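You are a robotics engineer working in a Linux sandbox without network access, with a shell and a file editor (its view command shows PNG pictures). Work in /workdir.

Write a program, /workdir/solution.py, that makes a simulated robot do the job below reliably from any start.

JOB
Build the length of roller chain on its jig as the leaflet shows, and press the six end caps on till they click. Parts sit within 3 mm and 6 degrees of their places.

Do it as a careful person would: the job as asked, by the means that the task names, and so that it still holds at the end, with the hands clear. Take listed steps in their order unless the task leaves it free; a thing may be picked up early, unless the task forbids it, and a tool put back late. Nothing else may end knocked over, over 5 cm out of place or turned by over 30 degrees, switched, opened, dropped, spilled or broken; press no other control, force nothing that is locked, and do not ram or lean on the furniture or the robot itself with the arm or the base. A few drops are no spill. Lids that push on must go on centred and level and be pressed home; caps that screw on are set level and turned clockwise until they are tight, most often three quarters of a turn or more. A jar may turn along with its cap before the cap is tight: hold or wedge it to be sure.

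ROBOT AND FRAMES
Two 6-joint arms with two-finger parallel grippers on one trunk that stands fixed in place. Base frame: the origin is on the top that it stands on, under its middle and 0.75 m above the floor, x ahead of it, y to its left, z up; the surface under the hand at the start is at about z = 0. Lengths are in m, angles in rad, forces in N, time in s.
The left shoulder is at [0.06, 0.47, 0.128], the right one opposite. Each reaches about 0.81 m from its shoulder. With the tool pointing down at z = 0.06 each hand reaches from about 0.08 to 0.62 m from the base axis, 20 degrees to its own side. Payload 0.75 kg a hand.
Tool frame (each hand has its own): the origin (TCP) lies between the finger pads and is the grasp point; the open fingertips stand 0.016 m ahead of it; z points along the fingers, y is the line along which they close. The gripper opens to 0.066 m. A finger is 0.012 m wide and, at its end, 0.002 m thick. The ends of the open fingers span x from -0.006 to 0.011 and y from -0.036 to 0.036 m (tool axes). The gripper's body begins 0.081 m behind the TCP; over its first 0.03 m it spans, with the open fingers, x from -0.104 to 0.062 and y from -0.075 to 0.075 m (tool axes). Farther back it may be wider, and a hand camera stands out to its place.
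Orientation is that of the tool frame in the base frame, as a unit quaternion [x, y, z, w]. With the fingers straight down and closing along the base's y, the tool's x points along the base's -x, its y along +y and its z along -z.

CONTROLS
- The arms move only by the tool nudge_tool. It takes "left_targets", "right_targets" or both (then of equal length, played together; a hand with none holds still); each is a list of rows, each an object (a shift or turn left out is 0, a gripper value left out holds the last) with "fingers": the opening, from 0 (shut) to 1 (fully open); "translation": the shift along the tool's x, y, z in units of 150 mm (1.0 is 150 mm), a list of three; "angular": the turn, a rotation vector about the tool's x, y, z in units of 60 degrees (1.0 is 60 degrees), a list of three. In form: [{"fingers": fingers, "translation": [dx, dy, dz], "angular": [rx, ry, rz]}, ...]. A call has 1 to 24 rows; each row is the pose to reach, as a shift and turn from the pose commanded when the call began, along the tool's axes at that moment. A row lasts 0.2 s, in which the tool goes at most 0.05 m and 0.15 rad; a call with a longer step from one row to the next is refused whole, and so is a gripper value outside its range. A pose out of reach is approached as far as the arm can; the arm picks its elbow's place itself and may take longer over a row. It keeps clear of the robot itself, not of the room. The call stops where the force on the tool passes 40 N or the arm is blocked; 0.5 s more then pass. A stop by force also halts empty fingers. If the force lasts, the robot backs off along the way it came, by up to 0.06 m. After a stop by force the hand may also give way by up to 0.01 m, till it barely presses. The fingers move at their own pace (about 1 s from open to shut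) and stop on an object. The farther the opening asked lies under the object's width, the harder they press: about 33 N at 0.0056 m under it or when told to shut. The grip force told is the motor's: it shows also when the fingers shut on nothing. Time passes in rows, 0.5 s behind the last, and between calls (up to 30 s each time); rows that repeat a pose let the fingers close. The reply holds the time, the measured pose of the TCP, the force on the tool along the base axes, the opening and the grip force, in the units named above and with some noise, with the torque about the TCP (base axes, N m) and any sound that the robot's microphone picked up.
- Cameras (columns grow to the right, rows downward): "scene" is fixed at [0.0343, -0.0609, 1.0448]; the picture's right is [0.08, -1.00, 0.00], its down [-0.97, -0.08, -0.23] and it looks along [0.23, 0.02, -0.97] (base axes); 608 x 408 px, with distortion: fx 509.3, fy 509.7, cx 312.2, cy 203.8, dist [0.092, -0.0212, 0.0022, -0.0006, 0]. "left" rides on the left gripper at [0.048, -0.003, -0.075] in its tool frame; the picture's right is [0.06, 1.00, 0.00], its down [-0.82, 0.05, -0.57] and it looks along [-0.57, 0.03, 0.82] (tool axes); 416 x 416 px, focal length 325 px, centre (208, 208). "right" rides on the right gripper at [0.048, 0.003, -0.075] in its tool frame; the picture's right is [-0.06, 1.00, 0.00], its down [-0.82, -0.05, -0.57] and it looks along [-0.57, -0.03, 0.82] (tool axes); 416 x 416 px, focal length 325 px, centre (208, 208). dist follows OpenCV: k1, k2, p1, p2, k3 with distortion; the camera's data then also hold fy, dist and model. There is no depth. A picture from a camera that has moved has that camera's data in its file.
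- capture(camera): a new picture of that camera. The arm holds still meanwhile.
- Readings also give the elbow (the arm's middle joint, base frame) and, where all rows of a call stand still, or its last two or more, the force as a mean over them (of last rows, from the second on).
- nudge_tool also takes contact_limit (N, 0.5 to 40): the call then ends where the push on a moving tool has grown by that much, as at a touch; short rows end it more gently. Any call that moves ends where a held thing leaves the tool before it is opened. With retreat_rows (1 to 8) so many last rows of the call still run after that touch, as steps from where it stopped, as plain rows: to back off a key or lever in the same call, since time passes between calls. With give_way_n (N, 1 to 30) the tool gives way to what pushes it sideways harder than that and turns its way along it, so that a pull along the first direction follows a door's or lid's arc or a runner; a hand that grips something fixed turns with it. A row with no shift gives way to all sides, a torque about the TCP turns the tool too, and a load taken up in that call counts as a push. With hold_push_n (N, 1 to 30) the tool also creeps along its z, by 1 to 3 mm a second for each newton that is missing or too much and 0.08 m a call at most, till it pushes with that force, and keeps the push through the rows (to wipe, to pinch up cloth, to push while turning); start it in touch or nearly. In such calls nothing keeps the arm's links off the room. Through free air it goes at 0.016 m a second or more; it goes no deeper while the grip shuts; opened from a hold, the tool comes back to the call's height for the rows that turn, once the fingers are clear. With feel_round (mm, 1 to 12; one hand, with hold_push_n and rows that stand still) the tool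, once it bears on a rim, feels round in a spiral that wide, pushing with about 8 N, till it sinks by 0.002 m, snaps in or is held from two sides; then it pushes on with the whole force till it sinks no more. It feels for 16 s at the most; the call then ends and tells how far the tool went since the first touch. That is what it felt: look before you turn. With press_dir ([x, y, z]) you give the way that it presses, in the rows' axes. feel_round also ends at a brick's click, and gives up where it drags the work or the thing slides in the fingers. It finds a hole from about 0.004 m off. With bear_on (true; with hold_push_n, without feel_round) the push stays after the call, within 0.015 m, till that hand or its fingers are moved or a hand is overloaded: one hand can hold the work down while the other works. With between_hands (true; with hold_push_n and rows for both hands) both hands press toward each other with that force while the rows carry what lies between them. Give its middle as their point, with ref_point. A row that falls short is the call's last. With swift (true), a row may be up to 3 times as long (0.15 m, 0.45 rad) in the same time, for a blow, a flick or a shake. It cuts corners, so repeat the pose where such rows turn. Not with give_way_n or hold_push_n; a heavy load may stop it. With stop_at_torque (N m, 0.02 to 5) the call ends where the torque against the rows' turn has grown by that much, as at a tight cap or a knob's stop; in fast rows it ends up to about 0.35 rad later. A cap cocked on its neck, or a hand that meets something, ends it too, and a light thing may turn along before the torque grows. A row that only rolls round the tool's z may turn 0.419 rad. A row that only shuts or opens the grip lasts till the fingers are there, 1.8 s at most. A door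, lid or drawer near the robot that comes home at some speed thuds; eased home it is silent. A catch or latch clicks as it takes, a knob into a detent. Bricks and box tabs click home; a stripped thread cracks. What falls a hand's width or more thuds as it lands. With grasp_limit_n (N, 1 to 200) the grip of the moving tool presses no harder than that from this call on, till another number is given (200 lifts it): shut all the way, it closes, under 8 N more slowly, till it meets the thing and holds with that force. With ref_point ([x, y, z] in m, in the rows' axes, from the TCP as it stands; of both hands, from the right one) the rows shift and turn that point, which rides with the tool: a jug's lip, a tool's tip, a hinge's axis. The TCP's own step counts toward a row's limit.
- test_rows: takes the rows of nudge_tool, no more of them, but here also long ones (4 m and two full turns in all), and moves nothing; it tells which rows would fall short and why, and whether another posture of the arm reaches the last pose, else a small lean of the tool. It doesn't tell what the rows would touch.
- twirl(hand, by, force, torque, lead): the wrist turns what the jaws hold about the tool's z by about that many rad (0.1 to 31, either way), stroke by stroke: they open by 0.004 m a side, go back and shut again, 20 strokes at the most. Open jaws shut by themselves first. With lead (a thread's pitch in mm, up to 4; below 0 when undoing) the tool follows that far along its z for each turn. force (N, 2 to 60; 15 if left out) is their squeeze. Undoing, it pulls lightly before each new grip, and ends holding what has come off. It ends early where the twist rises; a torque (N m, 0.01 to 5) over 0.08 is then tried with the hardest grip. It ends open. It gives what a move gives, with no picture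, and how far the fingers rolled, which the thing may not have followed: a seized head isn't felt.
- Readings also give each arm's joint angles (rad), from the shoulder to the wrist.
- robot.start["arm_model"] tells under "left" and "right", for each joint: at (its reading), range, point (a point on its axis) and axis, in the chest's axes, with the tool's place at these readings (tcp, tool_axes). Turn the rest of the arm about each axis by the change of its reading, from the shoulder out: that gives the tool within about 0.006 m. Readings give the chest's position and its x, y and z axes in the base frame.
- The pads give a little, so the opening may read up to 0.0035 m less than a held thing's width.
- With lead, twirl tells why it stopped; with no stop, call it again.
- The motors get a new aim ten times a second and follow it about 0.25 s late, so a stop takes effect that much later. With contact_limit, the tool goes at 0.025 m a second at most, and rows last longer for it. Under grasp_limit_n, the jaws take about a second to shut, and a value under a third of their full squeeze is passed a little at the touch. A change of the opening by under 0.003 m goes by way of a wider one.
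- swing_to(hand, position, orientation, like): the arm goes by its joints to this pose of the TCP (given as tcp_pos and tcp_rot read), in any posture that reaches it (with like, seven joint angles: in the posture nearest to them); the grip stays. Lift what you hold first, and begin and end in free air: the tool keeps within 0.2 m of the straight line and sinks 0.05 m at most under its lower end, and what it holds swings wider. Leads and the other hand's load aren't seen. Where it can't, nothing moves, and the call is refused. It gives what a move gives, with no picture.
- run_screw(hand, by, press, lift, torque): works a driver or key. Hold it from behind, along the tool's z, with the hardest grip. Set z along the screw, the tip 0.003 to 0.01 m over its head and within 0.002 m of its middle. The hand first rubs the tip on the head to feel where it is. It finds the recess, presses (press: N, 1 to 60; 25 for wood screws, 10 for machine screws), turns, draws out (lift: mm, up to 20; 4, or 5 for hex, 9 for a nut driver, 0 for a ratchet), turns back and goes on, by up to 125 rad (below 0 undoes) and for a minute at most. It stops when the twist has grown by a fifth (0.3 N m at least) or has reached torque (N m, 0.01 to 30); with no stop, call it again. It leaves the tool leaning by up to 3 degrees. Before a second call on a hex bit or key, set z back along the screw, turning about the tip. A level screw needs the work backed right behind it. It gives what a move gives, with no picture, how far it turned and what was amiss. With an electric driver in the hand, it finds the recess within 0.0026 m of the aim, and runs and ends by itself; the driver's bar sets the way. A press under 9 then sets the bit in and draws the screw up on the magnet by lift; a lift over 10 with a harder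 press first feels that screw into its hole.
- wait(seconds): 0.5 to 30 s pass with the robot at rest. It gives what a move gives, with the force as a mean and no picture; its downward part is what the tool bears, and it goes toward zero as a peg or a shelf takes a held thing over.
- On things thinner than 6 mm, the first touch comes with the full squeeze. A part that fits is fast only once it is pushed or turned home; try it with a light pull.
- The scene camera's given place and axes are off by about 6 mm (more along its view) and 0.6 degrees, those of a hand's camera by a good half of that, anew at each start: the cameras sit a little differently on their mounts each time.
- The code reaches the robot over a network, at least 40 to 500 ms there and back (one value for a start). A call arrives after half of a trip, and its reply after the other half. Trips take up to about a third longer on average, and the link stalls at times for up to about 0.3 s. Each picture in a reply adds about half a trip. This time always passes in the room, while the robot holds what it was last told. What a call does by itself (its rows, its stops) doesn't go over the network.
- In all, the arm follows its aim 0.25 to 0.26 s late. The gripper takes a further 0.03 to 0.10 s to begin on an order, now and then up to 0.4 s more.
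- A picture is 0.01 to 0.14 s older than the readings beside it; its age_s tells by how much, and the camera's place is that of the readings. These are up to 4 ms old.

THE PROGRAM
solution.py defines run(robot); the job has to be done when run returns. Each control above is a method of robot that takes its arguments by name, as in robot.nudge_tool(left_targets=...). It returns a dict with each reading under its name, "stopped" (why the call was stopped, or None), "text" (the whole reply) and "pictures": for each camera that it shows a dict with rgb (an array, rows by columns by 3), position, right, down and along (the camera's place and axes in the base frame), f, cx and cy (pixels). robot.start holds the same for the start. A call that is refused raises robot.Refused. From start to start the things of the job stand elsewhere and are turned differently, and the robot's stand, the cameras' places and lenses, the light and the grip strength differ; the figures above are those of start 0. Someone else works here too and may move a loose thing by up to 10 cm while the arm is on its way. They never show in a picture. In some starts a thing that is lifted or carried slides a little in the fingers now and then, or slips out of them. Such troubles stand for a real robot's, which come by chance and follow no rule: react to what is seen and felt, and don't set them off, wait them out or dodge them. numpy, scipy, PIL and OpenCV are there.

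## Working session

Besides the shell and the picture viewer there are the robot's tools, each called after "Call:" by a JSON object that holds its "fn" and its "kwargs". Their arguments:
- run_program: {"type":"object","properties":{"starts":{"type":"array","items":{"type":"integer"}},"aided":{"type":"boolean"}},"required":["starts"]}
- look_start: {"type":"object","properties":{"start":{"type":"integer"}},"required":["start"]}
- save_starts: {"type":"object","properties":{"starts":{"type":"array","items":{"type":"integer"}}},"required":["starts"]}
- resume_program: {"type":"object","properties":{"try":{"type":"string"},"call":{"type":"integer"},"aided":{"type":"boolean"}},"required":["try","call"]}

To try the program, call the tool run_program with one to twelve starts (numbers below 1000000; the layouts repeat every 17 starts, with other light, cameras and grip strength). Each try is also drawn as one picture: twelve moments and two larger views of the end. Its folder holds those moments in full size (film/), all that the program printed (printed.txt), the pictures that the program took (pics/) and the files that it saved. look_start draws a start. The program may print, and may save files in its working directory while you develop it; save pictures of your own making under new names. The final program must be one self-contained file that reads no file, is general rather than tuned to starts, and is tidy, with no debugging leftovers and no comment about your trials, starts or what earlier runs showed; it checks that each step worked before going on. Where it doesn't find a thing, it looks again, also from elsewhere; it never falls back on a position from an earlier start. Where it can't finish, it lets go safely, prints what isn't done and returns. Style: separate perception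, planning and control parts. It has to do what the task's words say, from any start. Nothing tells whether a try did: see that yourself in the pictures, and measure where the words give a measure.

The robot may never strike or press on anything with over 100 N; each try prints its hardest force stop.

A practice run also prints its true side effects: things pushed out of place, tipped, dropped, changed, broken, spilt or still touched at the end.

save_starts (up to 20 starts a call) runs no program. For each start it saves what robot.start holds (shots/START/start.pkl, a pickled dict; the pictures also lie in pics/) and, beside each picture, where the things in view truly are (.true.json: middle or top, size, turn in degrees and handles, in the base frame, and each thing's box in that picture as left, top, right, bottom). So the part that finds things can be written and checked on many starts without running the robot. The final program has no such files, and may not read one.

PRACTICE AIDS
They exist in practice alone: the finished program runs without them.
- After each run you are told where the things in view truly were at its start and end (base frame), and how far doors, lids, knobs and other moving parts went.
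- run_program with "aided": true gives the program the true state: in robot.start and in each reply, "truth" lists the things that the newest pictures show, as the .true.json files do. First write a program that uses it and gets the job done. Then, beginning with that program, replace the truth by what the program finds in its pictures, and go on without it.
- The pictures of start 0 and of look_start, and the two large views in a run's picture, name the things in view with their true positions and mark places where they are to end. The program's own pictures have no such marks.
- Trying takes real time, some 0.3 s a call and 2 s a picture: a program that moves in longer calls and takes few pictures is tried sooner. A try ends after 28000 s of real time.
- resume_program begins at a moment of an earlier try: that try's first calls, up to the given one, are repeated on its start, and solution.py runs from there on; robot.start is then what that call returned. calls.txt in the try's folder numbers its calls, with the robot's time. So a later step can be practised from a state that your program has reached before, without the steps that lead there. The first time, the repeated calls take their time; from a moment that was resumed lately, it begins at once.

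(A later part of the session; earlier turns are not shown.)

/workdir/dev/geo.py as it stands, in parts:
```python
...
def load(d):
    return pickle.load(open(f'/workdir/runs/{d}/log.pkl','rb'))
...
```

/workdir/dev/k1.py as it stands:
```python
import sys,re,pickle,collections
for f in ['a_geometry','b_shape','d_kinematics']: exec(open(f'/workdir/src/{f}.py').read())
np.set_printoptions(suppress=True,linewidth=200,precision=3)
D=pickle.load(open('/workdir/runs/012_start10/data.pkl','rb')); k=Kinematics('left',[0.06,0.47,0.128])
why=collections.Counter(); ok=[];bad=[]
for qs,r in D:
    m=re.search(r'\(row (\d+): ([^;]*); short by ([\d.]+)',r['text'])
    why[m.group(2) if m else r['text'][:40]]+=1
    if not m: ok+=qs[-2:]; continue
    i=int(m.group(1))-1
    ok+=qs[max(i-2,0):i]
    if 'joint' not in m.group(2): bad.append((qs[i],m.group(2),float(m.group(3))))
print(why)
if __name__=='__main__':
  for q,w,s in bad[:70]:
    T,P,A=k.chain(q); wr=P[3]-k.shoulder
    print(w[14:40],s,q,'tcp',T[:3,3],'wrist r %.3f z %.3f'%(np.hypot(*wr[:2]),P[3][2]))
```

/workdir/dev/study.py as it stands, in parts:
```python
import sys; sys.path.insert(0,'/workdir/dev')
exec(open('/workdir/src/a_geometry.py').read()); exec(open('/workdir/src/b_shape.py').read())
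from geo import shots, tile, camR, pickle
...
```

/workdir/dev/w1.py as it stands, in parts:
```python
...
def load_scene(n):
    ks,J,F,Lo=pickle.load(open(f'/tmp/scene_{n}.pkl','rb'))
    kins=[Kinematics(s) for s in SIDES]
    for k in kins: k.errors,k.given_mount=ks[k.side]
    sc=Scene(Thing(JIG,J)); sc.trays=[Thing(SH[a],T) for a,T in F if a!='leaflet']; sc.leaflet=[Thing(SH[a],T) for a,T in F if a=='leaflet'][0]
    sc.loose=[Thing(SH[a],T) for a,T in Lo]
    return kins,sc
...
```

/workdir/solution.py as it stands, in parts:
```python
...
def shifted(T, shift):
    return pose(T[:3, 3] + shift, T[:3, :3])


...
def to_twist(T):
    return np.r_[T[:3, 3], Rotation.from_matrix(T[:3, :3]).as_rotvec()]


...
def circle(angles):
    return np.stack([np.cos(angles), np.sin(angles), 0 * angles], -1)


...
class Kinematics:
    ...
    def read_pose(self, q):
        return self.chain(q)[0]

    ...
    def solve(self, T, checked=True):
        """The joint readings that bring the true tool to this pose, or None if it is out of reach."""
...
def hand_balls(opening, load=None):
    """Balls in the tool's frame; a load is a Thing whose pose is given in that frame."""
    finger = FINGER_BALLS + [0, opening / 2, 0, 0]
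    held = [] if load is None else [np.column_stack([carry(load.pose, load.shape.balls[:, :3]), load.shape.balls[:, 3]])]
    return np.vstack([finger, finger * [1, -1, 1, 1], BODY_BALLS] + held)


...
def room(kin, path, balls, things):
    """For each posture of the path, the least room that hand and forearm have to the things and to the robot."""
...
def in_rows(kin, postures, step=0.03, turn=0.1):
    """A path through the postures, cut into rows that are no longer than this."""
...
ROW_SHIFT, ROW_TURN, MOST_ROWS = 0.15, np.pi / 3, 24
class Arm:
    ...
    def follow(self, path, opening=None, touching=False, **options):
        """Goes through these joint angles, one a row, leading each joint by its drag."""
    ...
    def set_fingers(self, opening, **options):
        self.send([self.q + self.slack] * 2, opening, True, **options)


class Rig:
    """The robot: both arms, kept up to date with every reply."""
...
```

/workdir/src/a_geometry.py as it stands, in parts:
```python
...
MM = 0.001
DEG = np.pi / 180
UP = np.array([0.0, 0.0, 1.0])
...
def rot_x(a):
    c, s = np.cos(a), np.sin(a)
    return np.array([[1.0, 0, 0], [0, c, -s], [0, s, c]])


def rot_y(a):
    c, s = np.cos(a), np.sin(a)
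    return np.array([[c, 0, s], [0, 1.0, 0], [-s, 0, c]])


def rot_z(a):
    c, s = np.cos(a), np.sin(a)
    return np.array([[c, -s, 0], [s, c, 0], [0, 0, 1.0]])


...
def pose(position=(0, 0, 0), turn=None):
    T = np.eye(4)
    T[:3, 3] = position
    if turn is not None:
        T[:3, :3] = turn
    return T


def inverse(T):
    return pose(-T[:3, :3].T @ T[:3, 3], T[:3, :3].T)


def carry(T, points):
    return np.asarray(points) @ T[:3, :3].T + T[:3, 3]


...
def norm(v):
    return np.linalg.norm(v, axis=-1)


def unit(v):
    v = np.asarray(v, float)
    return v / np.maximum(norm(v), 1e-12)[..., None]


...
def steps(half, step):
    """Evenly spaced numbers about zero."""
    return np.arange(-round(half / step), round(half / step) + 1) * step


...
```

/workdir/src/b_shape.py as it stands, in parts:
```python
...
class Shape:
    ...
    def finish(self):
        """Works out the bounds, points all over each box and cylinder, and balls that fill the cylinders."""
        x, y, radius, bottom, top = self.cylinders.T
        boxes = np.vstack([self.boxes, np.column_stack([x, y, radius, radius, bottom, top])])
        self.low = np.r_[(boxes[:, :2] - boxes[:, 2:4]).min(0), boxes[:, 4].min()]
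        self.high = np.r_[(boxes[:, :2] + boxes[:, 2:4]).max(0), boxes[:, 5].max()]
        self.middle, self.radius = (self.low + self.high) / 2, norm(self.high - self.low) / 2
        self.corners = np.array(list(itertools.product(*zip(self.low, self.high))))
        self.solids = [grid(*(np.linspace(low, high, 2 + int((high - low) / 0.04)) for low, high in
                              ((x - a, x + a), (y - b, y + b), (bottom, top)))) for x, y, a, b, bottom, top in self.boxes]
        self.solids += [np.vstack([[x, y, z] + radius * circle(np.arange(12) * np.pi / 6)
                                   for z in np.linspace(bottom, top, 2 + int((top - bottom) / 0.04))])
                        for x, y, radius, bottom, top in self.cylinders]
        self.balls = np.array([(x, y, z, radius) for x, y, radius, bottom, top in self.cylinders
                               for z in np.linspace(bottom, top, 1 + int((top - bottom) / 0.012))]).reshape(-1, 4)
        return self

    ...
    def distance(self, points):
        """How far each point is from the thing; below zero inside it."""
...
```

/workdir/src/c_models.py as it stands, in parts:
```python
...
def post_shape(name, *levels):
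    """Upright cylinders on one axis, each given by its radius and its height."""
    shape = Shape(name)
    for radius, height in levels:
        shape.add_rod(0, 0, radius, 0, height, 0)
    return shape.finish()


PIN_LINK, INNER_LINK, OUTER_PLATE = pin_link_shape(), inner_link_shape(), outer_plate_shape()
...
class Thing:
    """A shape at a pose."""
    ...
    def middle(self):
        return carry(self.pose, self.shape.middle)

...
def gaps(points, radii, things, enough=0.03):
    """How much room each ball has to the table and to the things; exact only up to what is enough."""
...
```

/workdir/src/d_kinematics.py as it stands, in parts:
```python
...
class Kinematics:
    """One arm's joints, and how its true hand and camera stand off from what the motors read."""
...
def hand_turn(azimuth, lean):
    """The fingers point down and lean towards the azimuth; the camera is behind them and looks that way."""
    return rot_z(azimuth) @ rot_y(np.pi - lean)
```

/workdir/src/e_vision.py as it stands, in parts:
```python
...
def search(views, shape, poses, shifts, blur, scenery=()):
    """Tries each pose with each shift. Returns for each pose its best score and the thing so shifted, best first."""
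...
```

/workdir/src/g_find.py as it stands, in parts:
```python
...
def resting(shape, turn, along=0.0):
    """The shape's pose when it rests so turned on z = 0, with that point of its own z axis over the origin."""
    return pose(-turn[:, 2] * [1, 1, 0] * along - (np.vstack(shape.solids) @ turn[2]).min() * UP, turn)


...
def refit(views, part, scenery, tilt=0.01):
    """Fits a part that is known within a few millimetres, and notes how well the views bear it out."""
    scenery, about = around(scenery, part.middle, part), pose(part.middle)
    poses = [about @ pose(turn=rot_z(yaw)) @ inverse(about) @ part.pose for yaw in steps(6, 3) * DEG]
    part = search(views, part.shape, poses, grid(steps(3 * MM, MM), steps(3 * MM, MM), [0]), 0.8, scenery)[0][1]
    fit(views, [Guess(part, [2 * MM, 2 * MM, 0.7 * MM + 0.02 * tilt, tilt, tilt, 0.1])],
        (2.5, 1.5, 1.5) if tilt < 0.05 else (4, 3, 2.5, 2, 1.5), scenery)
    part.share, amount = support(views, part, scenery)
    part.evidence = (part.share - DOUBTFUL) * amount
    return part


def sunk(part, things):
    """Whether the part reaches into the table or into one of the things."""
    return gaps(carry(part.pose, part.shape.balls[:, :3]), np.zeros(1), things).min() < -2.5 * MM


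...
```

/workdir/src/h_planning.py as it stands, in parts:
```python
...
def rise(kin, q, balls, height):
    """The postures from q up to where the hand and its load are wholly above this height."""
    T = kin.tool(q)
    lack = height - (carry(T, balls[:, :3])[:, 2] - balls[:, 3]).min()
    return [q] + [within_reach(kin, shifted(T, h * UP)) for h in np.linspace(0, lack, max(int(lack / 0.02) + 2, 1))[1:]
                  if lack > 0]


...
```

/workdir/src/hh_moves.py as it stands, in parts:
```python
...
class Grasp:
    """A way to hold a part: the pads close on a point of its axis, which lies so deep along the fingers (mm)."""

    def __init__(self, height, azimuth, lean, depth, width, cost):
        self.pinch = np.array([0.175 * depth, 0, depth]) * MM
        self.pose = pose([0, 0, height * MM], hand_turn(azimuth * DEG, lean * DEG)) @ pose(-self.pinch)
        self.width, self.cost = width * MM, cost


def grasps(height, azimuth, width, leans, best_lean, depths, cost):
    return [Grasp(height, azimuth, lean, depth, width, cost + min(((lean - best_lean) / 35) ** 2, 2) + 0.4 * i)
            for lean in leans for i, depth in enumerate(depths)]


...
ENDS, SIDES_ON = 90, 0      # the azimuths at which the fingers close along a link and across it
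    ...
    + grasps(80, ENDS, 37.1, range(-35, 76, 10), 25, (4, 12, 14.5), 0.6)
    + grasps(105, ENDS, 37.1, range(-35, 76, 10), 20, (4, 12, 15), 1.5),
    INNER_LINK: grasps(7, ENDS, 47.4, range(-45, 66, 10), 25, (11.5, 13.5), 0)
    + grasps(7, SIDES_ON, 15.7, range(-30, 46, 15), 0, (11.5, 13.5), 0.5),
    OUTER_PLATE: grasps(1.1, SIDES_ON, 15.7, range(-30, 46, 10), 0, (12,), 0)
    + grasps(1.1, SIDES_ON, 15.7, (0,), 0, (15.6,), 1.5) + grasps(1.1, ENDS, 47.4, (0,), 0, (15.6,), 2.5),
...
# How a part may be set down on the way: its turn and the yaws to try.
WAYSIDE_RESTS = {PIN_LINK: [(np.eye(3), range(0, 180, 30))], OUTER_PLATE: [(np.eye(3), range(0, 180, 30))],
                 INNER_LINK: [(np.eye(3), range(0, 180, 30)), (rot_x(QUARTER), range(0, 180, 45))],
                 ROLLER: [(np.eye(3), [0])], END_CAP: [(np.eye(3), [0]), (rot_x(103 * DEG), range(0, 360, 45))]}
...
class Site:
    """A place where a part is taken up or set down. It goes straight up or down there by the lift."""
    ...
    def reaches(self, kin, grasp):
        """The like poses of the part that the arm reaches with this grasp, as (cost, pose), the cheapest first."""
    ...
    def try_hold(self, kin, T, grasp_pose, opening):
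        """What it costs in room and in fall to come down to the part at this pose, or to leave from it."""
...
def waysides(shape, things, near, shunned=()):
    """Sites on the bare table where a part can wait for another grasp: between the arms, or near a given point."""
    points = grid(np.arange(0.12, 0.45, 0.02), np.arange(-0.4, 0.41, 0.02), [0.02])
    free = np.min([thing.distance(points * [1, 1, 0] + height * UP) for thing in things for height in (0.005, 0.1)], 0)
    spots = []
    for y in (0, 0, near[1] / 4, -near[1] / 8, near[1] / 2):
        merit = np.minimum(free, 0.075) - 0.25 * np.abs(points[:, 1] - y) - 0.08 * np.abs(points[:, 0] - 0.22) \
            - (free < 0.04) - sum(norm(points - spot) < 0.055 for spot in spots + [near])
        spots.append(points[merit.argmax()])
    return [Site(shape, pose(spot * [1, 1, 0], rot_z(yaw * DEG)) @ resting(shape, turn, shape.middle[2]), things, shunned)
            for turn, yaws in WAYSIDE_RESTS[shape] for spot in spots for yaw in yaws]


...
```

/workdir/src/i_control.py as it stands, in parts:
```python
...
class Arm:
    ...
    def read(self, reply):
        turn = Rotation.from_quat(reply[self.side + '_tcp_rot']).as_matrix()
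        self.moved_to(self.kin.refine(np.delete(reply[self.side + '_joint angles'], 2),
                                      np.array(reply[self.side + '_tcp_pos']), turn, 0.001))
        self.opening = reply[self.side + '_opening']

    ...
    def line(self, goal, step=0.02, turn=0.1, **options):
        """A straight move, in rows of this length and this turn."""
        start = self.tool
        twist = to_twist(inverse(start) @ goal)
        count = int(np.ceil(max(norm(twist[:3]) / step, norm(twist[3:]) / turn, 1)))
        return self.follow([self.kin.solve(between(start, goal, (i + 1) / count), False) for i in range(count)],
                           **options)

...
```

View /tmp/a.png

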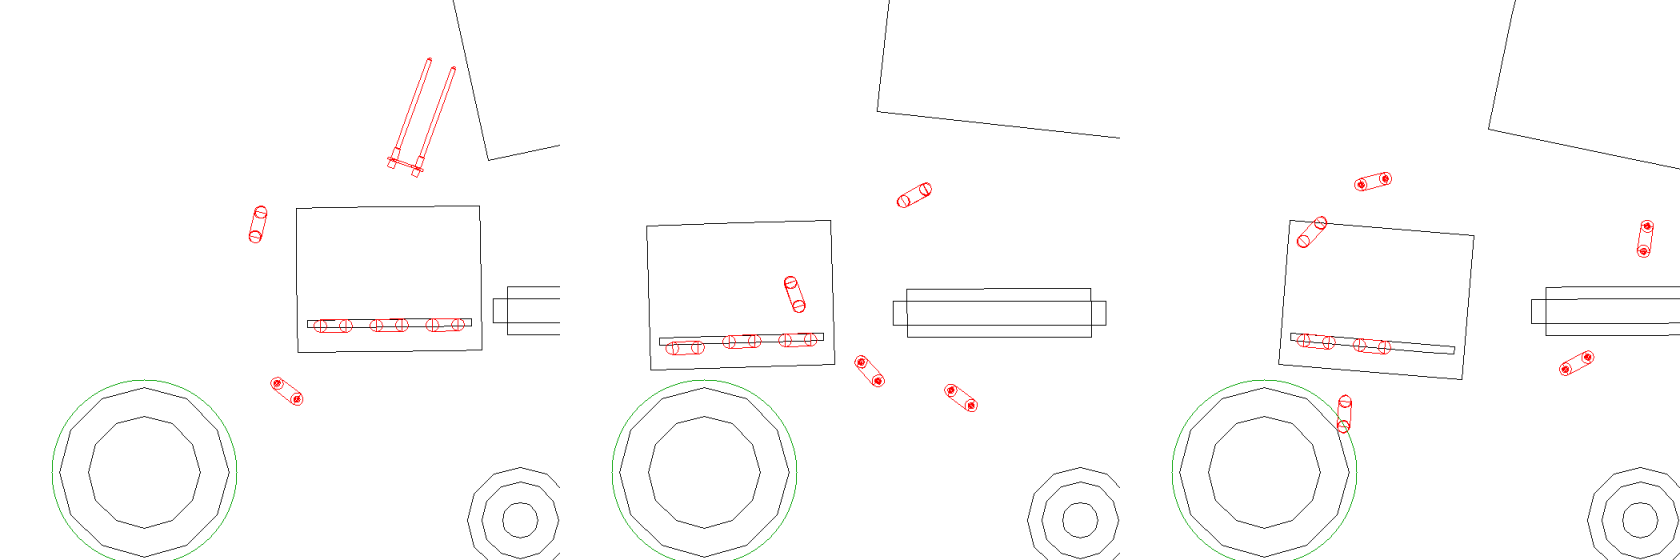

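```bash
cd /workdir; python - <<'EOF'
import re
p='src/hh_moves.py'; s=open(p).read()
s=s.replace('''    """A way to hold a part: the pads close on a point of its axis, which lies so deep along the fingers (mm)."""

    def __init__(self, height, azimuth, lean, depth, width, cost):
        self.pinch = np.array([0.175 * depth, 0, depth]) * MM
        self.pose = pose([0, 0, height * MM], hand_turn(azimuth * DEG, lean * DEG)) @ pose(-self.pinch)
        self.width, self.cost = width * MM, cost


def grasps(height, azimuth, width, leans, best_lean, depths, cost):
    return [Grasp(height, azimuth, lean, depth, width, cost + min(((lean - best_lean) / 35) ** 2, 2) + 0.4 * i)
            for lean in leans for i, depth in enumerate(depths)]
''','''    """A way to hold a part: the pads close on a point in it, which lies so deep along the fingers (mm)."""

    def __init__(self, point, azimuth, lean, depth, width, cost):
        self.pinch = np.array([0.175 * depth, 0, depth]) * MM
        self.pose = pose(np.array(point) * MM, hand_turn(azimuth * DEG, lean * DEG)) @ pose(-self.pinch)
        self.width, self.cost = width * MM, cost


def grasps(height, azimuth, width, leans, best_lean, depths, cost, offsets=(0,)):
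    return [Grasp((x, 0, height), azimuth, lean, depth, width, cost + min(((lean - best_lean) / 35) ** 2, 2) + 0.4 * i)
            for lean in leans for i, depth in enumerate(depths) for x in offsets]
''')
s=s.replace('''    + grasps(105, ENDS, 37.1, range(-35, 76, 10), 20, (4, 12, 15), 1.5),''','''    + grasps(105, ENDS, 37.1, range(-35, 76, 10), 20, (4, 12, 15), 1.5)
    + grasps(45, ENDS, 37.1, (-120, -105, -90, -75, -60, -50, 85, 100, 115), 0, (13,), -1),''')
s=s.replace('''    + grasps(7, SIDES_ON, 15.7, range(-30, 46, 15), 0, (11.5, 13.5), 0.5),''','''    + grasps(7, SIDES_ON, 15.7, range(-30, 46, 15), 0, (11.5, 13.5), 0.5)
    + grasps(7, SIDES_ON, 15.7, range(-30, 46, 15), 0, (13,), 1.5, (-15, 15)),''')
s=s.replace('''WAYSIDE_RESTS = {PIN_LINK: [(np.eye(3), range(0, 180, 30))], OUTER_PLATE: [(np.eye(3), range(0, 180, 30))],
''','''WAYSIDE_RESTS = {PIN_LINK: [(np.eye(3), range(0, 180, 30)), (rot_x(92.2 * DEG), range(0, 360, 30))],
                 OUTER_PLATE: [(np.eye(3), range(0, 180, 30))],
''')
s=s.replace('''    return [Site(shape, pose(spot * [1, 1, 0], rot_z(yaw * DEG)) @ resting(shape, turn, shape.middle[2]), things, shunned)
            for turn, yaws in WAYSIDE_RESTS[shape] for spot in spots for yaw in yaws]
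''','''    poses = [pose(spot * [1, 1, 0], rot_z(yaw * DEG)) @ resting(shape, turn, shape.middle[2])
             for turn, yaws in WAYSIDE_RESTS[shape] for spot in spots for yaw in yaws]
    return [Site(shape, T, things, shunned) for T in poses
            if min(thing.distance(carry(T, shape.balls[:, :3])).min() for thing in things) > 0.022]
''')
open(p,'w').write(s)
p='src/b_shape.py'; s=open(p).read()
s=s.replace('''        self.middle, self.radius = (self.low + self.high) / 2, norm(self.high - self.low) / 2
''','''        self.middle, self.radius = (self.low + self.high) / 2, norm(self.high - self.low) / 2
        self.round = not len(self.boxes)
''')
open(p,'w').write(s)
p='src/g_find.py'; s=open(p).read()
s=s.replace('''    poses = [about @ pose(turn=rot_z(yaw)) @ inverse(about) @ part.pose for yaw in steps(6, 3) * DEG]
''','''    yaws = steps(0 if part.shape.round and abs(part.pose[2, 2]) > 0.9 else 6, 3) * DEG
    poses = [about @ pose(turn=rot_z(yaw)) @ inverse(about) @ part.pose for yaw in yaws]
''')
s=s.replace('''    return gaps(carry(part.pose, part.shape.balls[:, :3]), np.zeros(1), things).min() < -2.5 * MM
''','''    return gaps(carry(part.pose, part.shape.balls[:, :3]), np.zeros(1), things).min() < -2.5 * MM \\
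        or any(thing.shape is part.shape and norm(thing.middle - part.middle) < 8 * MM for thing in things)
''')
open(p,'w').write(s)
EOF
cd dev; export C=3; (timeout 570 python w1.py 104 > /tmp/o1.txt 2>&1 &) ; timeout 570 python w1.py 111 ; sleep 20; cat /tmp/o1.txt
```

```text
== 111 9 [0.26 0.  ]
inner link NO PLAN 21.4s [array([132., 370.,   7.])] ['inner link 2']
26s
== 104 2 [ 0.26 -0.1 ]
pin link 2    left  cost 5.2 (g1.0 a0.0 b0.2) from [504. 122.   4.] to [104.  63.   8.] lean 7/8 w 37 d 13 short 0  23.6s
29s
```

```bash
cd /workdir; grep -l test_rows dev/*.py; cat dev/e3.py | head -60; ls runs/007_start10 runs/008_start10 runs/006_start10; head -c 2500 runs/007_start10/printed.txt
```

```text
dev/e9run.py
def run(robot):
    d = Dev(robot)
    d.move('left', [0.3, 0.3, 0.25], down())
    d.move('right', [0.3, -0.3, 0.25], down())
    for s in ['left', 'right']:
        g = SGN[s]
        d.move(s, [0.33, -0.05 * g + 0.02, 0.18], down(0, 0.7))
        for f in [1, 0.75, 0.5, 0.25, 0.0]:
            d.call('nudge_tool', **{s + '_targets': [dict(fingers=f)] * 4})
            d.snap(s)
        d.move(s, [0.3, -0.3 * g, 0.25], down(), fingers=0.5)
    # the right camera looks at the left hand
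    d.move('right', [0.27, -0.12, 0.3], down(np.pi / 2, 0.95), fingers=1)
    for yaw in [0, -0.78, -1.57, -2.35, -3.14]:
        d.move('left', [0.27, 0.17, 0.22], down(yaw))
        d.snap('right')
    d.move('right', [0.27, -0.02, 0.24], down(np.pi / 2, 0.95), fingers=1)
    for yaw in [-3.14, -2.35, -1.57, -0.78, 0]:
        d.move('left', [0.27, 0.15, 0.19], down(yaw))
        d.snap('right')
    d.move('right', [0.3, -0.3, 0.25], down())
    s = 'left'
    R = down(0, 0.7)
    p = np.array([0.26, 0.05, 0.2])
    d.move(s, p, R)
    def rel(v, n, hold, tag):
        p0, R0 = d.pose(s)
        t = R0.T @ np.array(v) / 1000 / 0.15
        rows = [dict(translation=list(t * (i + 1) / n)) for i in range(n)]
        rows += [dict(rows[-1])] * hold
        rep = d.call('nudge_tool', left_targets=rows)
        print(tag, v, n, np.round((d.pose(s)[0] - p0) * 1000, 1), rep['left_ft_force'], rep['time'])
    for k in range(3):
        p0 = d.pose(s)[0]; d.call('wait', seconds=1.0); print('wait', np.round((d.pose(s)[0] - p0) * 1000, 1), d.last['left_ft_force'])
    for ax in range(3):
        for sg in [1, -1]:
            for k in range(6):
                v = [0, 0, 0]; v[ax] = sg
                rel(v, 1, 0, 'small')
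    for ax in range(3):
        for sg in [1, -1]:
            for k in range(2):
                v = [0, 0, 0]; v[ax] = sg * 8
                rel(v, 6, 0, 'slow')
    for k in range(3):
        p0 = d.pose(s)[0]; d.call('wait', seconds=1.0); print('wait', np.round((d.pose(s)[0] - p0) * 1000, 1), d.last['left_ft_force'])
    d.save()
runs/006_start10:
calls.txt
film
film.png
log.pkl
pics
printed.txt
solution.py

runs/007_start10:
calls.txt
film
film.png
log.pkl
pics
printed.txt
solution.py

runs/008_start10:
calls.txt
data.pkl
film
film.png
log.pkl
pics
printed.txt
solution.py
[2.83, 1.27, 1.76, 1.81, 0.68] [ 0.2  -0.81  1.34] [ -3.21 -12.89  -7.64  -3.7   -4.43  -4.96]
[3.01, 3.58, 2.23, 0.5, 2.03] [-0.21  0.98 -1.89] [ -2.45 -13.18   3.83  -3.49  -2.23   2.6 ]
[2.11, 1.15, 0.88, 1.5, 1.86] [-0.75 -0.96 -0.62] [ -4.52 -11.71  -3.58  -2.59  -2.75  -1.7 ]
[2.68, 1.97, 0.9, 1.19, 1.08] [ 0.21  1.15 -0.85] [ -1.35 -10.95   9.83   0.34  -5.2    3.24]
[1.28, 1.59, 0.7, 1.42, 0.29] [ 0.14 -0.8   1.04] [ -1.03 -12.76  -7.83  -2.83  -1.58   3.58]
[1.65, 1.72, 1.63, 2.93, 1.2] [ 0.22 -0.39  0.03] [  1.87 -14.96  -8.25  -2.19  -4.36   4.14]
[2.98, 1.46, 1.0, 1.27, 1.41] [-0.03  0.76 -0.91] [  3.56 -14.15   6.11  -5.2   -5.18   2.25]
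[[-0.0, 0.5, -0.8], [0.0, -0.6, 0.2], [0.3, -0.4, -0.1], [0.4, 0.6, 0.5], [0.3, -0.2, 0.4], [0.1, 0.5, -0.3]]
[[0.1, 0.2, 0.7], [0.2, -0.5, 0.9], [-0.2, 0.0, 0.1]]
[8.23, 1.36, 0.66, 1.47, 0.56] [ 0.06 -0.91 -0.62] [ 3.78  9.4   9.82 -1.23 -1.74 -0.17]
[3.09, 2.61, 1.71, 2.14, 1.61] [1.25 0.26 0.81] [  5.2  -11.75   9.86  -2.43   2.19   2.54]
[1.81, 0.49, 0.21, 0.52, 1.82] [0.25 1.59 2.66] [  0.63 -12.17  -4.31   4.69  -2.34  -0.85]
[0.61, 1.05, 0.59, 2.14, 1.84] [0.35 0.23 2.69] [  2.81 -13.4   -0.64  -2.84  -3.99   2.03]
[0.65, 2.43, 1.12, 0.89, 0.96] [ 0.16 -0.42 -0.85] [  4.05 -12.9    5.28   1.17   3.38   3.88]
[2.3, 1.91, 0.85, 1.96, 0.97] [-0.43 -0.76  0.34] [ 0.4   6.18  9.96  2.4  -0.7   2.  ]
[1.56, 0.86, 2.54, 0.58, 1.13] [-0.16 -1.08  0.18] [-1.45  6.66  4.22  2.3  -0.43  3.62]
[[0.1, 0.1, 1.4], [0.6, -0.4, 0.3], [0.6, -0.4, -0.9], [0.6, 0.7, 0.8], [-0.2, 0.7, -0.3], [0.1, 0.0, 0.4]]
[[0.2, -0.1, 0.8], [0.3, 0.3, 1.2], [0.4, -0.4, 1.2]]
```

```bash
cd /workdir; cat dev/e9run.py; ls runs/012_start10; head -c 3000 runs/012_start10/printed.txt; cat dev/k3.py
```

```text
def run(robot):
    rig = Rig(robot); rng = np.random.default_rng(0); out = []
    a = rig.arms['left']; a.kin.errors *= 0
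    rig.arms['right'].line(pose([0.3, -0.4, 0.3], hand_turn(0, 0)))
    a.line(pose([0.3, 0.3, 0.25], hand_turn(0, 0)))
    n = 0
    while n < 400:
        T = pose([rng.uniform(0.02, 0.32), rng.uniform(-0.05, 0.6), rng.uniform(0.02, 0.12)], hand_turn(rng.uniform(-np.pi, np.pi), rng.uniform(-0.3, 0.9)))
        q = a.kin.solve(T, False)
        if norm(a.kin.read_pose(q)[:3, 3] - T[:3, 3]) > 1e-3 or np.any(q < JOINT_LOW) or np.any(q > JOINT_HIGH + [0, 0, 0.08, 0, 0.07, 0]): continue
        n += 1
        start = inverse(a.kin.read_pose(a.q + a.slack)); rows = []
        qs = [a.q + (q - a.q) * (i + 1) / 8 for i in range(8)]
        for qq in qs:
            tw = to_twist(start @ a.kin.read_pose(qq)); rows.append(dict(translation=(tw[:3] / .15).tolist(), angular=(tw[3:] / ROW_TURN).tolist()))
        try: r = robot.test_rows(left_targets=rows)
        except robot.Refused as e: r = dict(text='refused ' + str(e))
        out.append((qs, r))
        if n < 9: print(T[:3, 3], q, r['text'])
    pickle.dump(out, open('data.pkl', 'wb'))
calls.txt
data.pkl
film
film.png
pics
printed.txt
solution.py
[0.21 0.13 0.02] [ 0.88  0.49  1.74  0.56  1.37 -2.41] every row is in reach
[0.29 0.34 0.09] [ 1.06 -0.3   2.61 -1.08  0.94  2.06] every row is in reach
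[ 0.26 -0.05  0.11] [ 1.01  1.03  0.39  0.57  1.88 -1.79] every row is in reach
[0.07 0.51 0.07] [-1.57 -0.95  2.79  0.06  1.49 -2.84] left hand would fall short: row 7, 8 (row 7: the arm would meet the robot's body; short by 0.035 m and 0.14 rad; no clear posture reaches the last pose from here)
[0.03 0.03 0.09] [ 1.73  0.62  1.19 -0.2   1.72  2.67] left hand would fall short: row 8 (row 8: the arm would meet the robot's body; short by 0.028 m and 0.07 rad; no clear posture reaches the last pose from here; it does with the tool turned by [-0.419, 0.314, -0.017] rad about the base axes)
[0.14 0.6  0.12] [-0.84 -1.1   2.74 -0.17  1.05  0.38] every row is in reach
[0.23 0.2  0.03] [ 1.13  0.24  1.99 -0.2   1.19  2.63] every row is in reach
[0.11 0.27 0.11] [ 1.23 -0.35  2.34  0.1   1.24 -2.37] left hand would fall short: row 8 (row 8: joint 6 at its end (1 is at the shoulder); short by 0.005 m and 0.908 rad; another posture of the arm reaches the last pose)
from k1 import *
from scipy.optimize import minimize
def hand_balls(opening):
    h=opening/2/MM
    finger=[(5.5,1,14.5,2),(0,1,14.5,2),(6,2,9,3),(-1.5,2,9,3),(7,4,1,4.5),(-3.5,4,1,4.5),(9,7,-10,7),(-6,7,-10,7),(11,11,-26,10),(-11,11,-26,10),(16,15,-47,13),(-16,15,-47,13),(8,16,-65,14),(-8,16,-65,14)]
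    B=[(x,s*(h+y),z,r) for s in(1,-1) for x,y,z,r in finger]
    B+=[(x,y,-90,19) for x in(-9,9) for y in(-62,-37,-12,12,37,62)]
    B+=[(0,0,-125,33),(0,0,-165,35),(0,0,-200,38),(51,0,-80,12),(34,0,-82,8),(-46,0,-132,16)]+[(x,y,z,23) for x,z in((-72,-127),(-89,-114)) for y in(-7,7)]
    return np.array(B)*MM
B=hand_balls(0.066)
Q=np.array(ok+[b[0] for b in bad]); y=np.r_[np.ones(len(ok)),-np.ones(len(bad))]
X=np.array([carry(k.read_pose(q),B[:,:3]) for q in Q]); E=np.array([k.chain(q)[1][2] for q in Q])
def cyl(X,c,r,h):
    g=np.stack([np.hypot(X[...,0]-c[0],X[...,1]-c[1])-r,X[...,2]-h],-1); return (norm(np.maximum(g,0))+np.minimum(g.max(-1),0)-B[:,3]).min(1)
def parts(p):
    a=k.shoulder; u=unit(np.array([rot_z(-q[0])@rot_y(q[1])@UP for q in Q]))[:,None]; t=np.clip(((X-a)*u).sum(-1),0,0.3)
    return np.array([cyl(X,(0.06,0.47),p[0],p[1]),cyl(X,(0.06,0.47),p[2],p[3]),(norm(X-a-t[...,None]*u)-B[:,3]).min(1)-p[4],cyl(X,(0,0),p[5],p[6]),cyl(X,(0,0),p[7],2)])
def loss(p): return np.logaddexp(0,-y*parts(p/100).min(0)/0.004).sum()
best=None
for p0 in ([11,3,7,15,4,7,10,3],[12,8,5,16,3,8,5,4],[9,12,13,2,3,6,15,2]):
    r=minimize(loss,np.array(p0,float),method='Powell'); d=parts(r.x/100); m=d.min(0)
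    print(r.fun,r.x,'bad max',np.sort(m[y<0])[-6:],'ok min',np.sort(m[y>0])[:8],np.bincount(d[:,y<0].argmin(0)))
X=np.array([carry(k.read_pose(q),B[:,:3]) for q in [[1.014,-.577,2.738,-.399,.823,1.234]]]); Q=np.array([[1.014,-.577,2.738,-.399,.823,1.234]]); print(parts(r.x/100).T)
```

```bash
cd /workdir; cat > dev/g1.py <<'EOF'


def run(robot):
    import pickle
    rig = Rig(robot); rng = np.random.default_rng(0); out = []
    a = rig.arms[0]
    a.follow(in_rows(a.kin, [a.q, a.kin.solve(pose([0.25, 0.3, 0.25], hand_turn(0, 0)))]))
    things = BODY
    for opening in (0.024, 0.056):
        a.set_fingers(opening)
        n = 0
        balls = hand_balls(opening)
        while n < (500 if opening < 0.03 else 200):
            b = rng.uniform(-100, 10) * DEG
            T = pose(np.array([0.06, 0.47, rng.uniform(0.016, 0.03) if n % 3 else rng.uniform(0.03, 0.1)]) + rng.uniform(0.10, 0.17) * circle(np.array(b)), hand_turn(rng.uniform(-np.pi, np.pi), rng.uniform(-0.7, 0.95)))
            q = a.kin.solve(T); high = a.kin.solve(shifted(T, np.array([0, 0, 0.08]) + 0.05 * circle(np.array(b))))
            if q is None or high is None or np.abs(q - high).max() > 1: continue
            g = room(a.kin, [q], balls, [])[0]
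            if gaps(carry(T, balls[:, :3]), balls[:, 3], things).min() < -0.004 or g > 0.008: continue
            n += 1
            start = inverse(a.kin.read_pose(a.q + a.slack)); rows = []
            qs = [a.q + (high - a.q) * (i + 1) / 6 for i in range(6)] + [q]
            for qq in qs:
                tw = to_twist(start @ a.kin.read_pose(qq)); rows.append(dict(translation=(tw[:3] / .15).tolist(), angular=(tw[3:] / ROW_TURN).tolist(), fingers=opening / 0.066))
            try: r = robot.test_rows(left_targets=rows)
            except robot.Refused as e: r = dict(text='refused ' + str(e))
            out.append((opening, q, r['text']))
    pickle.dump(out, open('data.pkl', 'wb'))
    print(sum('every row' in o[2] for o in out), len(out))
EOF
cat src/*.py dev/g1.py > solution.py; ls src
```

```text
a_geometry.py
b_shape.py
c_models.py
d_kinematics.py
e_vision.py
f_calibration.py
g_find.py
h_planning.py
hh_moves.py
i_control.py
```

Call:
{"fn": "run_program", "kwargs": {"starts": [111]}}

```text
start 111: the program ran to its end; ended at 55 s after 703 calls; force stops 0; side effects: none; picture: runs/017_start111/film.png
truly, at the start (base frame, m): pin link middle [0.195, 0.077, 0.073], turned 118.0 degrees; outer plate middle [0.224, 0.403, 0.025], turned -95.0 degrees; pin link middle [0.35, -0.01, 0.073], turned -9.0 degrees; outer plate middle [0.217, 0.333, 0.025], turned -95.0 degrees; pin link middle [0.423, 0.33, 0.073], turned 104.0 degrees; inner link middle [0.133, 0.368, 0.007], turned 175.0 degrees; inner link middle [0.361, 0.408, 0.023], turned -44.0 degrees; conveyor roller middle [0.283, -0.208, 0.07], turned -89.0 degrees; conveyor roller middle [0.284, -0.273, 0.07], turned -89.0 degrees; conveyor roller middle [0.286, -0.338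, 0.07], turned -89.0 degrees; conveyor roller middle [0.343, -0.206, 0.07], turned -89.0 degrees; conveyor roller middle [0.344, -0.271, 0.07], turned -89.0 degrees; conveyor roller middle [0.346, -0.336, 0.07], turned -89.0 degrees; end cap middle [0.181, -0.211, 0.023], turned -89.0 degrees; end cap middle [0.182, -0.276, 0.023], turned -89.0 degrees; end cap middle [0.184, -0.341, 0.023], turned -89.0 degrees
truly, at the end (base frame, m): pin link middle [0.195, 0.077, 0.073], turned 118.0 degrees; outer plate middle [0.224, 0.403, 0.025], turned -95.0 degrees; pin link middle [0.35, -0.01, 0.073], turned -9.0 degrees; outer plate middle [0.217, 0.333, 0.025], turned -95.0 degrees; pin link middle [0.423, 0.33, 0.073], turned 104.0 degrees; inner link middle [0.133, 0.368, 0.007], turned 175.0 degrees; inner link middle [0.361, 0.408, 0.023], turned -44.0 degrees; conveyor roller middle [0.283, -0.208, 0.07], turned -89.0 degrees; conveyor roller middle [0.284, -0.273, 0.07], turned -89.0 degrees; conveyor roller middle [0.286, -0.338, 0.07], turned -89.0 degrees; conveyor roller middle [0.343, -0.206, 0.07], turned -89.0 degrees; conveyor roller middle [0.344, -0.271, 0.07], turned -89.0 degrees; conveyor roller middle [0.346, -0.336, 0.07], turned -89.0 degrees; end cap middle [0.181, -0.211, 0.023], turned -89.0 degrees; end cap middle [0.182, -0.276, 0.023], turned -89.0 degrees; end cap middle [0.184, -0.341, 0.023], turned -89.0 degrees
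302 700
```

```bash
cd /workdir/dev; cat > g2.py <<'EOF'
from lib import *
import re,collections
D=pickle.load(open('/workdir/runs/017_start111/data.pkl','rb')); k=Kinematics('left')
print(collections.Counter(re.sub(r'[-\d.]+','#',t)[:110] for o,q,t in D).most_common(8))
R=[]
for o,q,t in D:
    if 'every row' in t: y=1;sh=0
    elif re.search(r'short: row 7 \(row 7: the arm would meet',t): y=0; sh=float(re.search(r'short by ([\d.]+) m',t)[1])
    else: continue
    T=k.read_pose(q); B=hand_balls(o); X=carry(T,B[:,:3]); rad=np.hypot(X[:,0]-0.06,X[:,1]-0.47)-B[:,3]
    R.append((y,sh,o,np.hypot(T[0,3]-0.06,T[1,3]-0.47),T[2,3],rad[:36].min(),rad[36:].min(),room(k,[q],B,[])[0],np.arctan2(T[1,3]-0.47,T[0,3]-0.06)/DEG))
R=np.array(R); print(len(R),R[:,0].sum())
im=np.full((700,1400,3),255,np.uint8)
for y,sh,o,r,z,rf,rb,g,b in R:
    c=(0,160,0) if y else (0,0,255)
    cv2.circle(im,(int((rf-0.07)*7000),int(690-z*6000)),3 if o<0.03 else 5,c,-1 if o<0.03 else 1)
    if z<0.031: cv2.circle(im,(700+int((rf-0.07)*7000),int(690-(rb-0.03)*4000)),3 if o<0.03 else 5,c,-1 if o<0.03 else 1)
for r in range(70,170,10):
    for x0 in (0,700): cv2.line(im,(x0+(r-70)*7,0),(x0+(r-70)*7,700),(200,200,200)); cv2.putText(im,str(r),(x0+(r-70)*7,12),0,0.4,(0,0,0))
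for z in range(0,120,10): cv2.putText(im,str(z),(0,690-z*6),0,0.4,(0,0,0))
for z in range(30,200,10): cv2.putText(im,str(z),(700,690-(z-30)*4),0,0.4,(0,0,0))
cv2.imwrite('/tmp/a.png',im)
EOF
python g2.py
```

```text
[("left hand would fall short: row # (row #: the arm would meet the robot's body; short by # m and # rad; no clea", 345), ('every row is in reach', 302), ('left hand would fall short: row #, # (row #: joint # at its end (# is at the shoulder); short by # m and # rad', 41), ('left hand would fall short: row #, #, # (row #: joint # at its end (# is at the shoulder); short by # m and # ', 12)]
647 302.0
```

View /tmp/a.png

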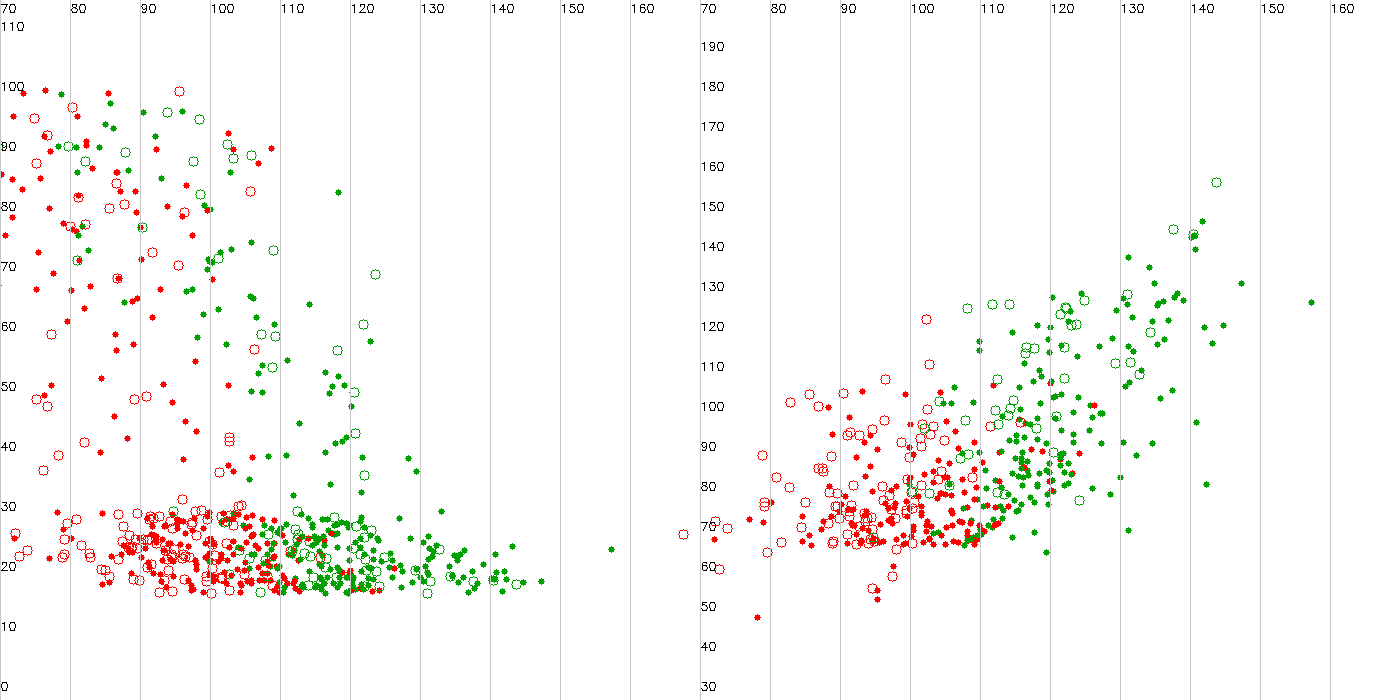

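```bash
cd /workdir/dev; cat > g3.py <<'EOF'
from lib import *
import re
from scipy.optimize import minimize
D=pickle.load(open('/workdir/runs/017_start111/data.pkl','rb')); k=Kinematics('left')
X=[];Y=[];Q=[];O=[];SH=[]
for o,q,t in D:
    if 'every row' in t: y=1; sh=0
    elif re.search(r'short: row 7 \(row 7: the arm would meet',t): y=-1; sh=float(re.search(r'short by ([\d.]+) m',t)[1])
    else: continue
    B=hand_balls(o); X.append(carry(k.read_pose(q),B[:,:3])); Y.append(y); Q.append(q); O.append(o); SH.append(sh)
X=np.array(X)*1000-[60,470,0];Y=np.array(Y);Q=np.array(Q);O=np.array(O); r=B[:,3]*1000
def cyl(c,R,h):
    g=np.stack([np.hypot(X[...,0]-c[0],X[...,1]-c[1])-R,X[...,2]-h],-1); return (norm(np.maximum(g,0))+np.minimum(g.max(-1),0)-r)
def box(c,a,b,h):
    g=np.stack([np.abs(X[...,0]-c[0])-a,np.abs(X[...,1]-c[1])-b,X[...,2]-h],-1); return (norm(np.maximum(g,0))+np.minimum(g.max(-1),0)-r)
u=unit(np.array([rot_z(-q[0])@rot_y(q[1])@UP for q in Q]))[:,None]; a=np.array([0,0,128]); t=np.clip(((X-a)*u).sum(-1),0,300); UA=(norm(X-a-t[...,None]*u)-r).min(1)
models={'cyl':(lambda p:cyl(p[:2],p[2],p[3]).min(1),[0,0,108,80]),
 'cylm':(lambda p:cyl(p[:2],p[2],p[3]).min(1)-p[4],[0,0,88,60,20]),
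 'box':(lambda p:box(p[:2],p[2],p[3],p[4]).min(1)-p[5],[0,0,80,80,60,15]),
 '2cyl':(lambda p:np.minimum(cyl((0,0),p[0],p[1]).min(1),cyl((0,0),p[2],p[3]).min(1)),[118,10,104,70]),
 'sph':(lambda p:(norm(X-p[:3])-r).min(1)-p[3],[0,0,20,110]),
 'cylf':(lambda p:np.minimum(cyl((0,0),p[0],p[1])[:,:12].min(1)-p[2],np.minimum(cyl((0,0),p[0],p[1])[:,18:30].min(1)-p[2],cyl((0,0),p[0],p[1]).min(1)-p[3])),[100,60,8,0]),
}
for n,(f,p0) in models.items():
    F=lambda p:np.minimum(f(p),UA-p[-1])
    res=minimize(lambda p:np.logaddexp(0,-Y*F(p)/2).sum(),np.array(p0+[45],float),method='Powell'); m=F(res.x)
    print(n,round(res.fun),res.x,'wrong',(m*Y<0).sum(),'bad max',np.sort(m[Y<0])[-5:],'ok min',np.sort(m[Y>0])[:5])
im=np.full((700,1400,3),255,np.uint8)
for x,y,o in zip(X,Y,O):
    rad=np.hypot(x[:36,0],x[:36,1])-r[:36]; c=(0,160,0) if y>0 else (0,0,255)
    if x[0,2]<20:
        i=rad.argmin(); p=x[i,:2]*rad[i]/norm(x[i,:2]); cv2.circle(im,(int(150+p[0]*4),int(100-p[1]*4)),3,c,-1)
        if x[i,2]<100: cv2.circle(im,(700+int((rad[i]-70)*7),int(690-x[i,2]*6)),3,c,-1)
cv2.imwrite('/tmp/a.png',im)
EOF
python g3.py
```

```text
cyl 143 [  1.     2.22 108.33  77.59 -39.95] wrong 63 bad max [4.36 5.27 5.57 5.71 7.3 ] ok min [-9.24 -6.53 -5.82 -5.81 -5.6 ]
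cylm 142 [  0.82   2.37 104.96  74.04   4.05 -90.36] wrong 66 bad max [4.96 5.07 5.13 6.19 8.11] ok min [-8.3  -7.02 -6.33 -6.33 -4.99]
box 287 [-65.19  55.8   94.51  81.75  29.44  79.63  51.09] wrong 101 bad max [ 8.18  8.86  9.4   9.98 10.18] ok min [-24.82 -13.88 -12.34 -11.43 -11.26]
2cyl 145 [ 55.02  10.   107.56  77.76 -30.16] wrong 67 bad max [4.36 5.18 5.4  6.22 8.25] ok min [-10.33  -7.58  -7.16  -6.    -5.43]
sph 336 [  4.79  -2.61  17.17 110.12  50.73] wrong 112 bad max [10.7  11.3  11.44 11.72 12.32] ok min [-24.46 -13.88 -13.39 -12.62 -11.96]
cylf 141 [106.85  76.74   2.41   0.06 -44.8 ] wrong 59 bad max [4.02 4.83 4.91 5.06 8.91] ok min [-9.27 -9.16 -8.85 -5.73 -5.03]
```

View /tmp/a.png

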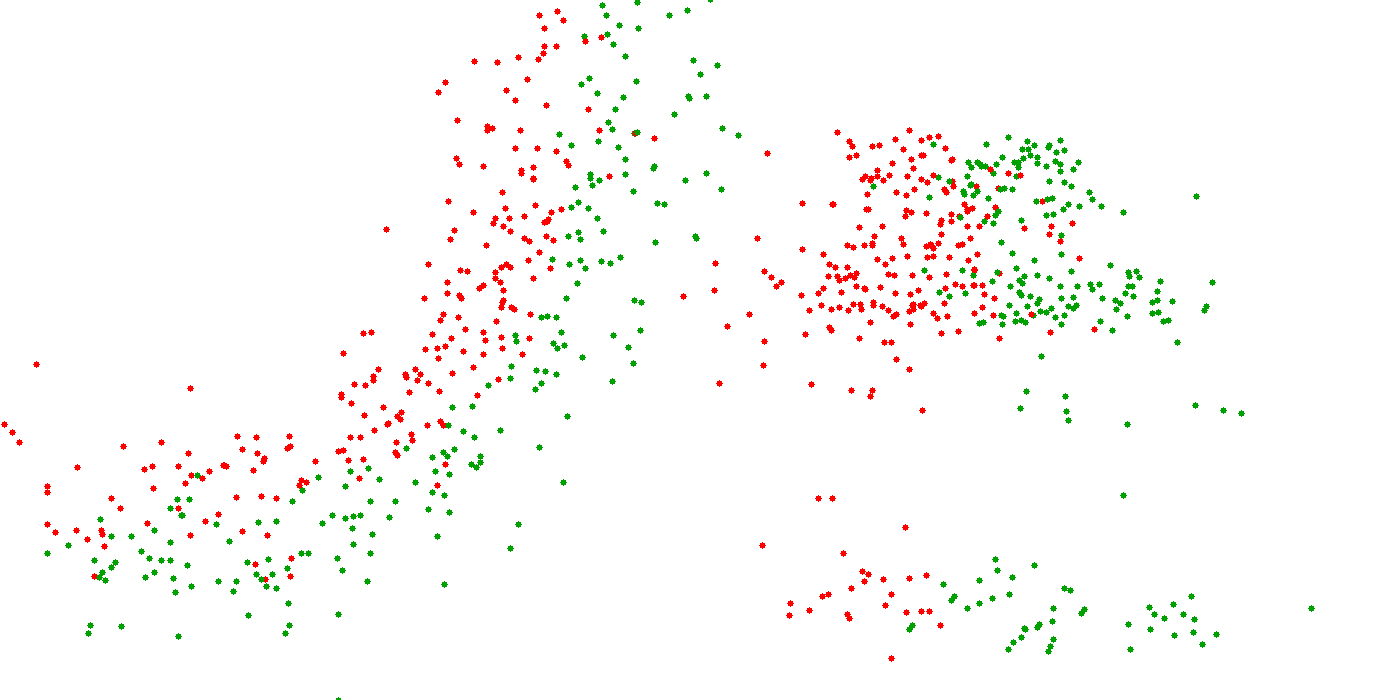

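```bash
cd /workdir/dev; cat > g4.py <<'EOF'
from w1 import *
kins,sc=load_scene(111); p=min(sc.loose,key=lambda p:norm(p.middle[:2]*1000-(132,370))); k=kins[0]
things=[t for t in sc.things if t is not p]
G=[Thing(post_shape('g',(108,78)),pose([0.06,0.47,0]))]
out=[]
for x in (-19,-15,0,15,19):
  for lean in range(-45,66,5):
    for az in (0,180):
     for depth in (11.5,13):
      g=Grasp((x,0,7),az,lean,depth,15.7,0); T=p.pose@g.pose; q=k.solve(T); B=hand_balls(0.0237)
      if q is None: continue
      out.append((round(gaps(carry(k.read_pose(q),B[:,:3]),B[:,3],G).min()*1000,1) if 0 else round((G[0].distance(carry(k.read_pose(q),B[:,:3]))-B[:,3]).min()*1000,1),round((G[0].distance(carry(T,B[:,:3]))-B[:,3]).min()*1000,1),round(gaps(carry(T,B[:,:3]),B[:,3],things).min()*1000,1),x,lean,az,depth,q))
out=[o for o in out if o[2]>-0.5]
for o in sorted(out,key=lambda o:-o[0])[:14]: print(*o)
EOF
python g4.py
```

```text
16.6 14.7 2.3 19 -35 0 13 [0.5  0.04 2.49 0.23 1.19 0.22]
16.2 13.8 2.4 19 -30 0 13 [ 0.52 -0.04  2.53  0.22  1.14  0.25]
15.7 13.9 1.2 19 -35 0 11.5 [0.5  0.04 2.49 0.23 1.19 0.22]
15.4 13.0 1.2 19 -30 0 11.5 [ 0.52 -0.04  2.53  0.22  1.13  0.25]
13.5 11.7 2.3 15 -35 0 13 [0.5  0.03 2.5  0.24 1.19 0.22]
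13.0 10.3 2.4 15 -30 0 13 [ 0.53 -0.05  2.54  0.22  1.13  0.26]
12.6 10.9 1.2 15 -35 0 11.5 [0.5  0.03 2.51 0.24 1.18 0.22]
12.5 9.7 2.6 19 -25 0 13 [ 0.56 -0.11  2.57  0.2   1.08  0.29]
12.3 9.6 1.9 19 30 180 13 [ 0.53 -0.06  2.54  0.22  1.14 -2.88]
12.2 9.5 1.3 15 -30 0 11.5 [ 0.53 -0.05  2.55  0.22  1.13  0.26]
11.8 8.9 1.3 19 -25 0 11.5 [ 0.56 -0.11  2.58  0.2   1.07  0.29]
11.8 9.2 0.5 19 30 180 11.5 [ 0.53 -0.05  2.54  0.22  1.14 -2.88]
9.1 6.3 2.6 15 -25 0 13 [ 0.56 -0.12  2.58  0.21  1.08  0.3 ]
8.9 6.2 1.9 15 30 180 13 [ 0.54 -0.07  2.55  0.23  1.14 -2.88]
```

```bash
cd /workdir/dev; cat >> g4.py <<'EOF'
site=Site(p.shape,p.pose,things)
for x,lean in ((15,-30),(15,30),(-15,-30),(-15,30)):
    g=Grasp((x,0,7),0,lean,13,15.7,0)
    for c,T in site.reaches(k,g):
        hs=np.linspace(0,site.lift,6); path=[k.solve(shifted(T@g.pose,h*UP)) for h in hs]; B=hand_balls(0.0237)
        upper=rise(k,path[-1],B,0.19)
        print(x,lean,round(c,1),room(k,path,B,things)*1000,room(k,upper,B,things)*1000,site.try_hold(k,T,g.pose,0.0237).cost)
EOF
python g4.py | tail -n +15
```

```text
15 -30 0.0 [2.42 5.01 5.02 5.03 5.05 5.06] [ 5.06  5.17  5.46 13.75 30.   30.   30.   30.   30.  ] inf
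15 30 0.2 [-23.72 -23.7  -23.63 -22.71 -22.47 -20.6 ] [-20.6  -17.07  -9.34   7.54  26.02  30.    30.    30.    30.  ] inf
-15 -30 0.0 [-19.94 -19.92 -19.91 -19.89 -19.08 -18.84] [-18.84 -16.51  -9.8    7.79  27.16  30.    30.    30.    30.  ] inf
-15 30 0.7 [0.86 0.87 0.88 0.9  0.99 1.01] [ 1.01  2.89  5.38 13.96 30.   30.   30.   30.   30.  ] inf
```

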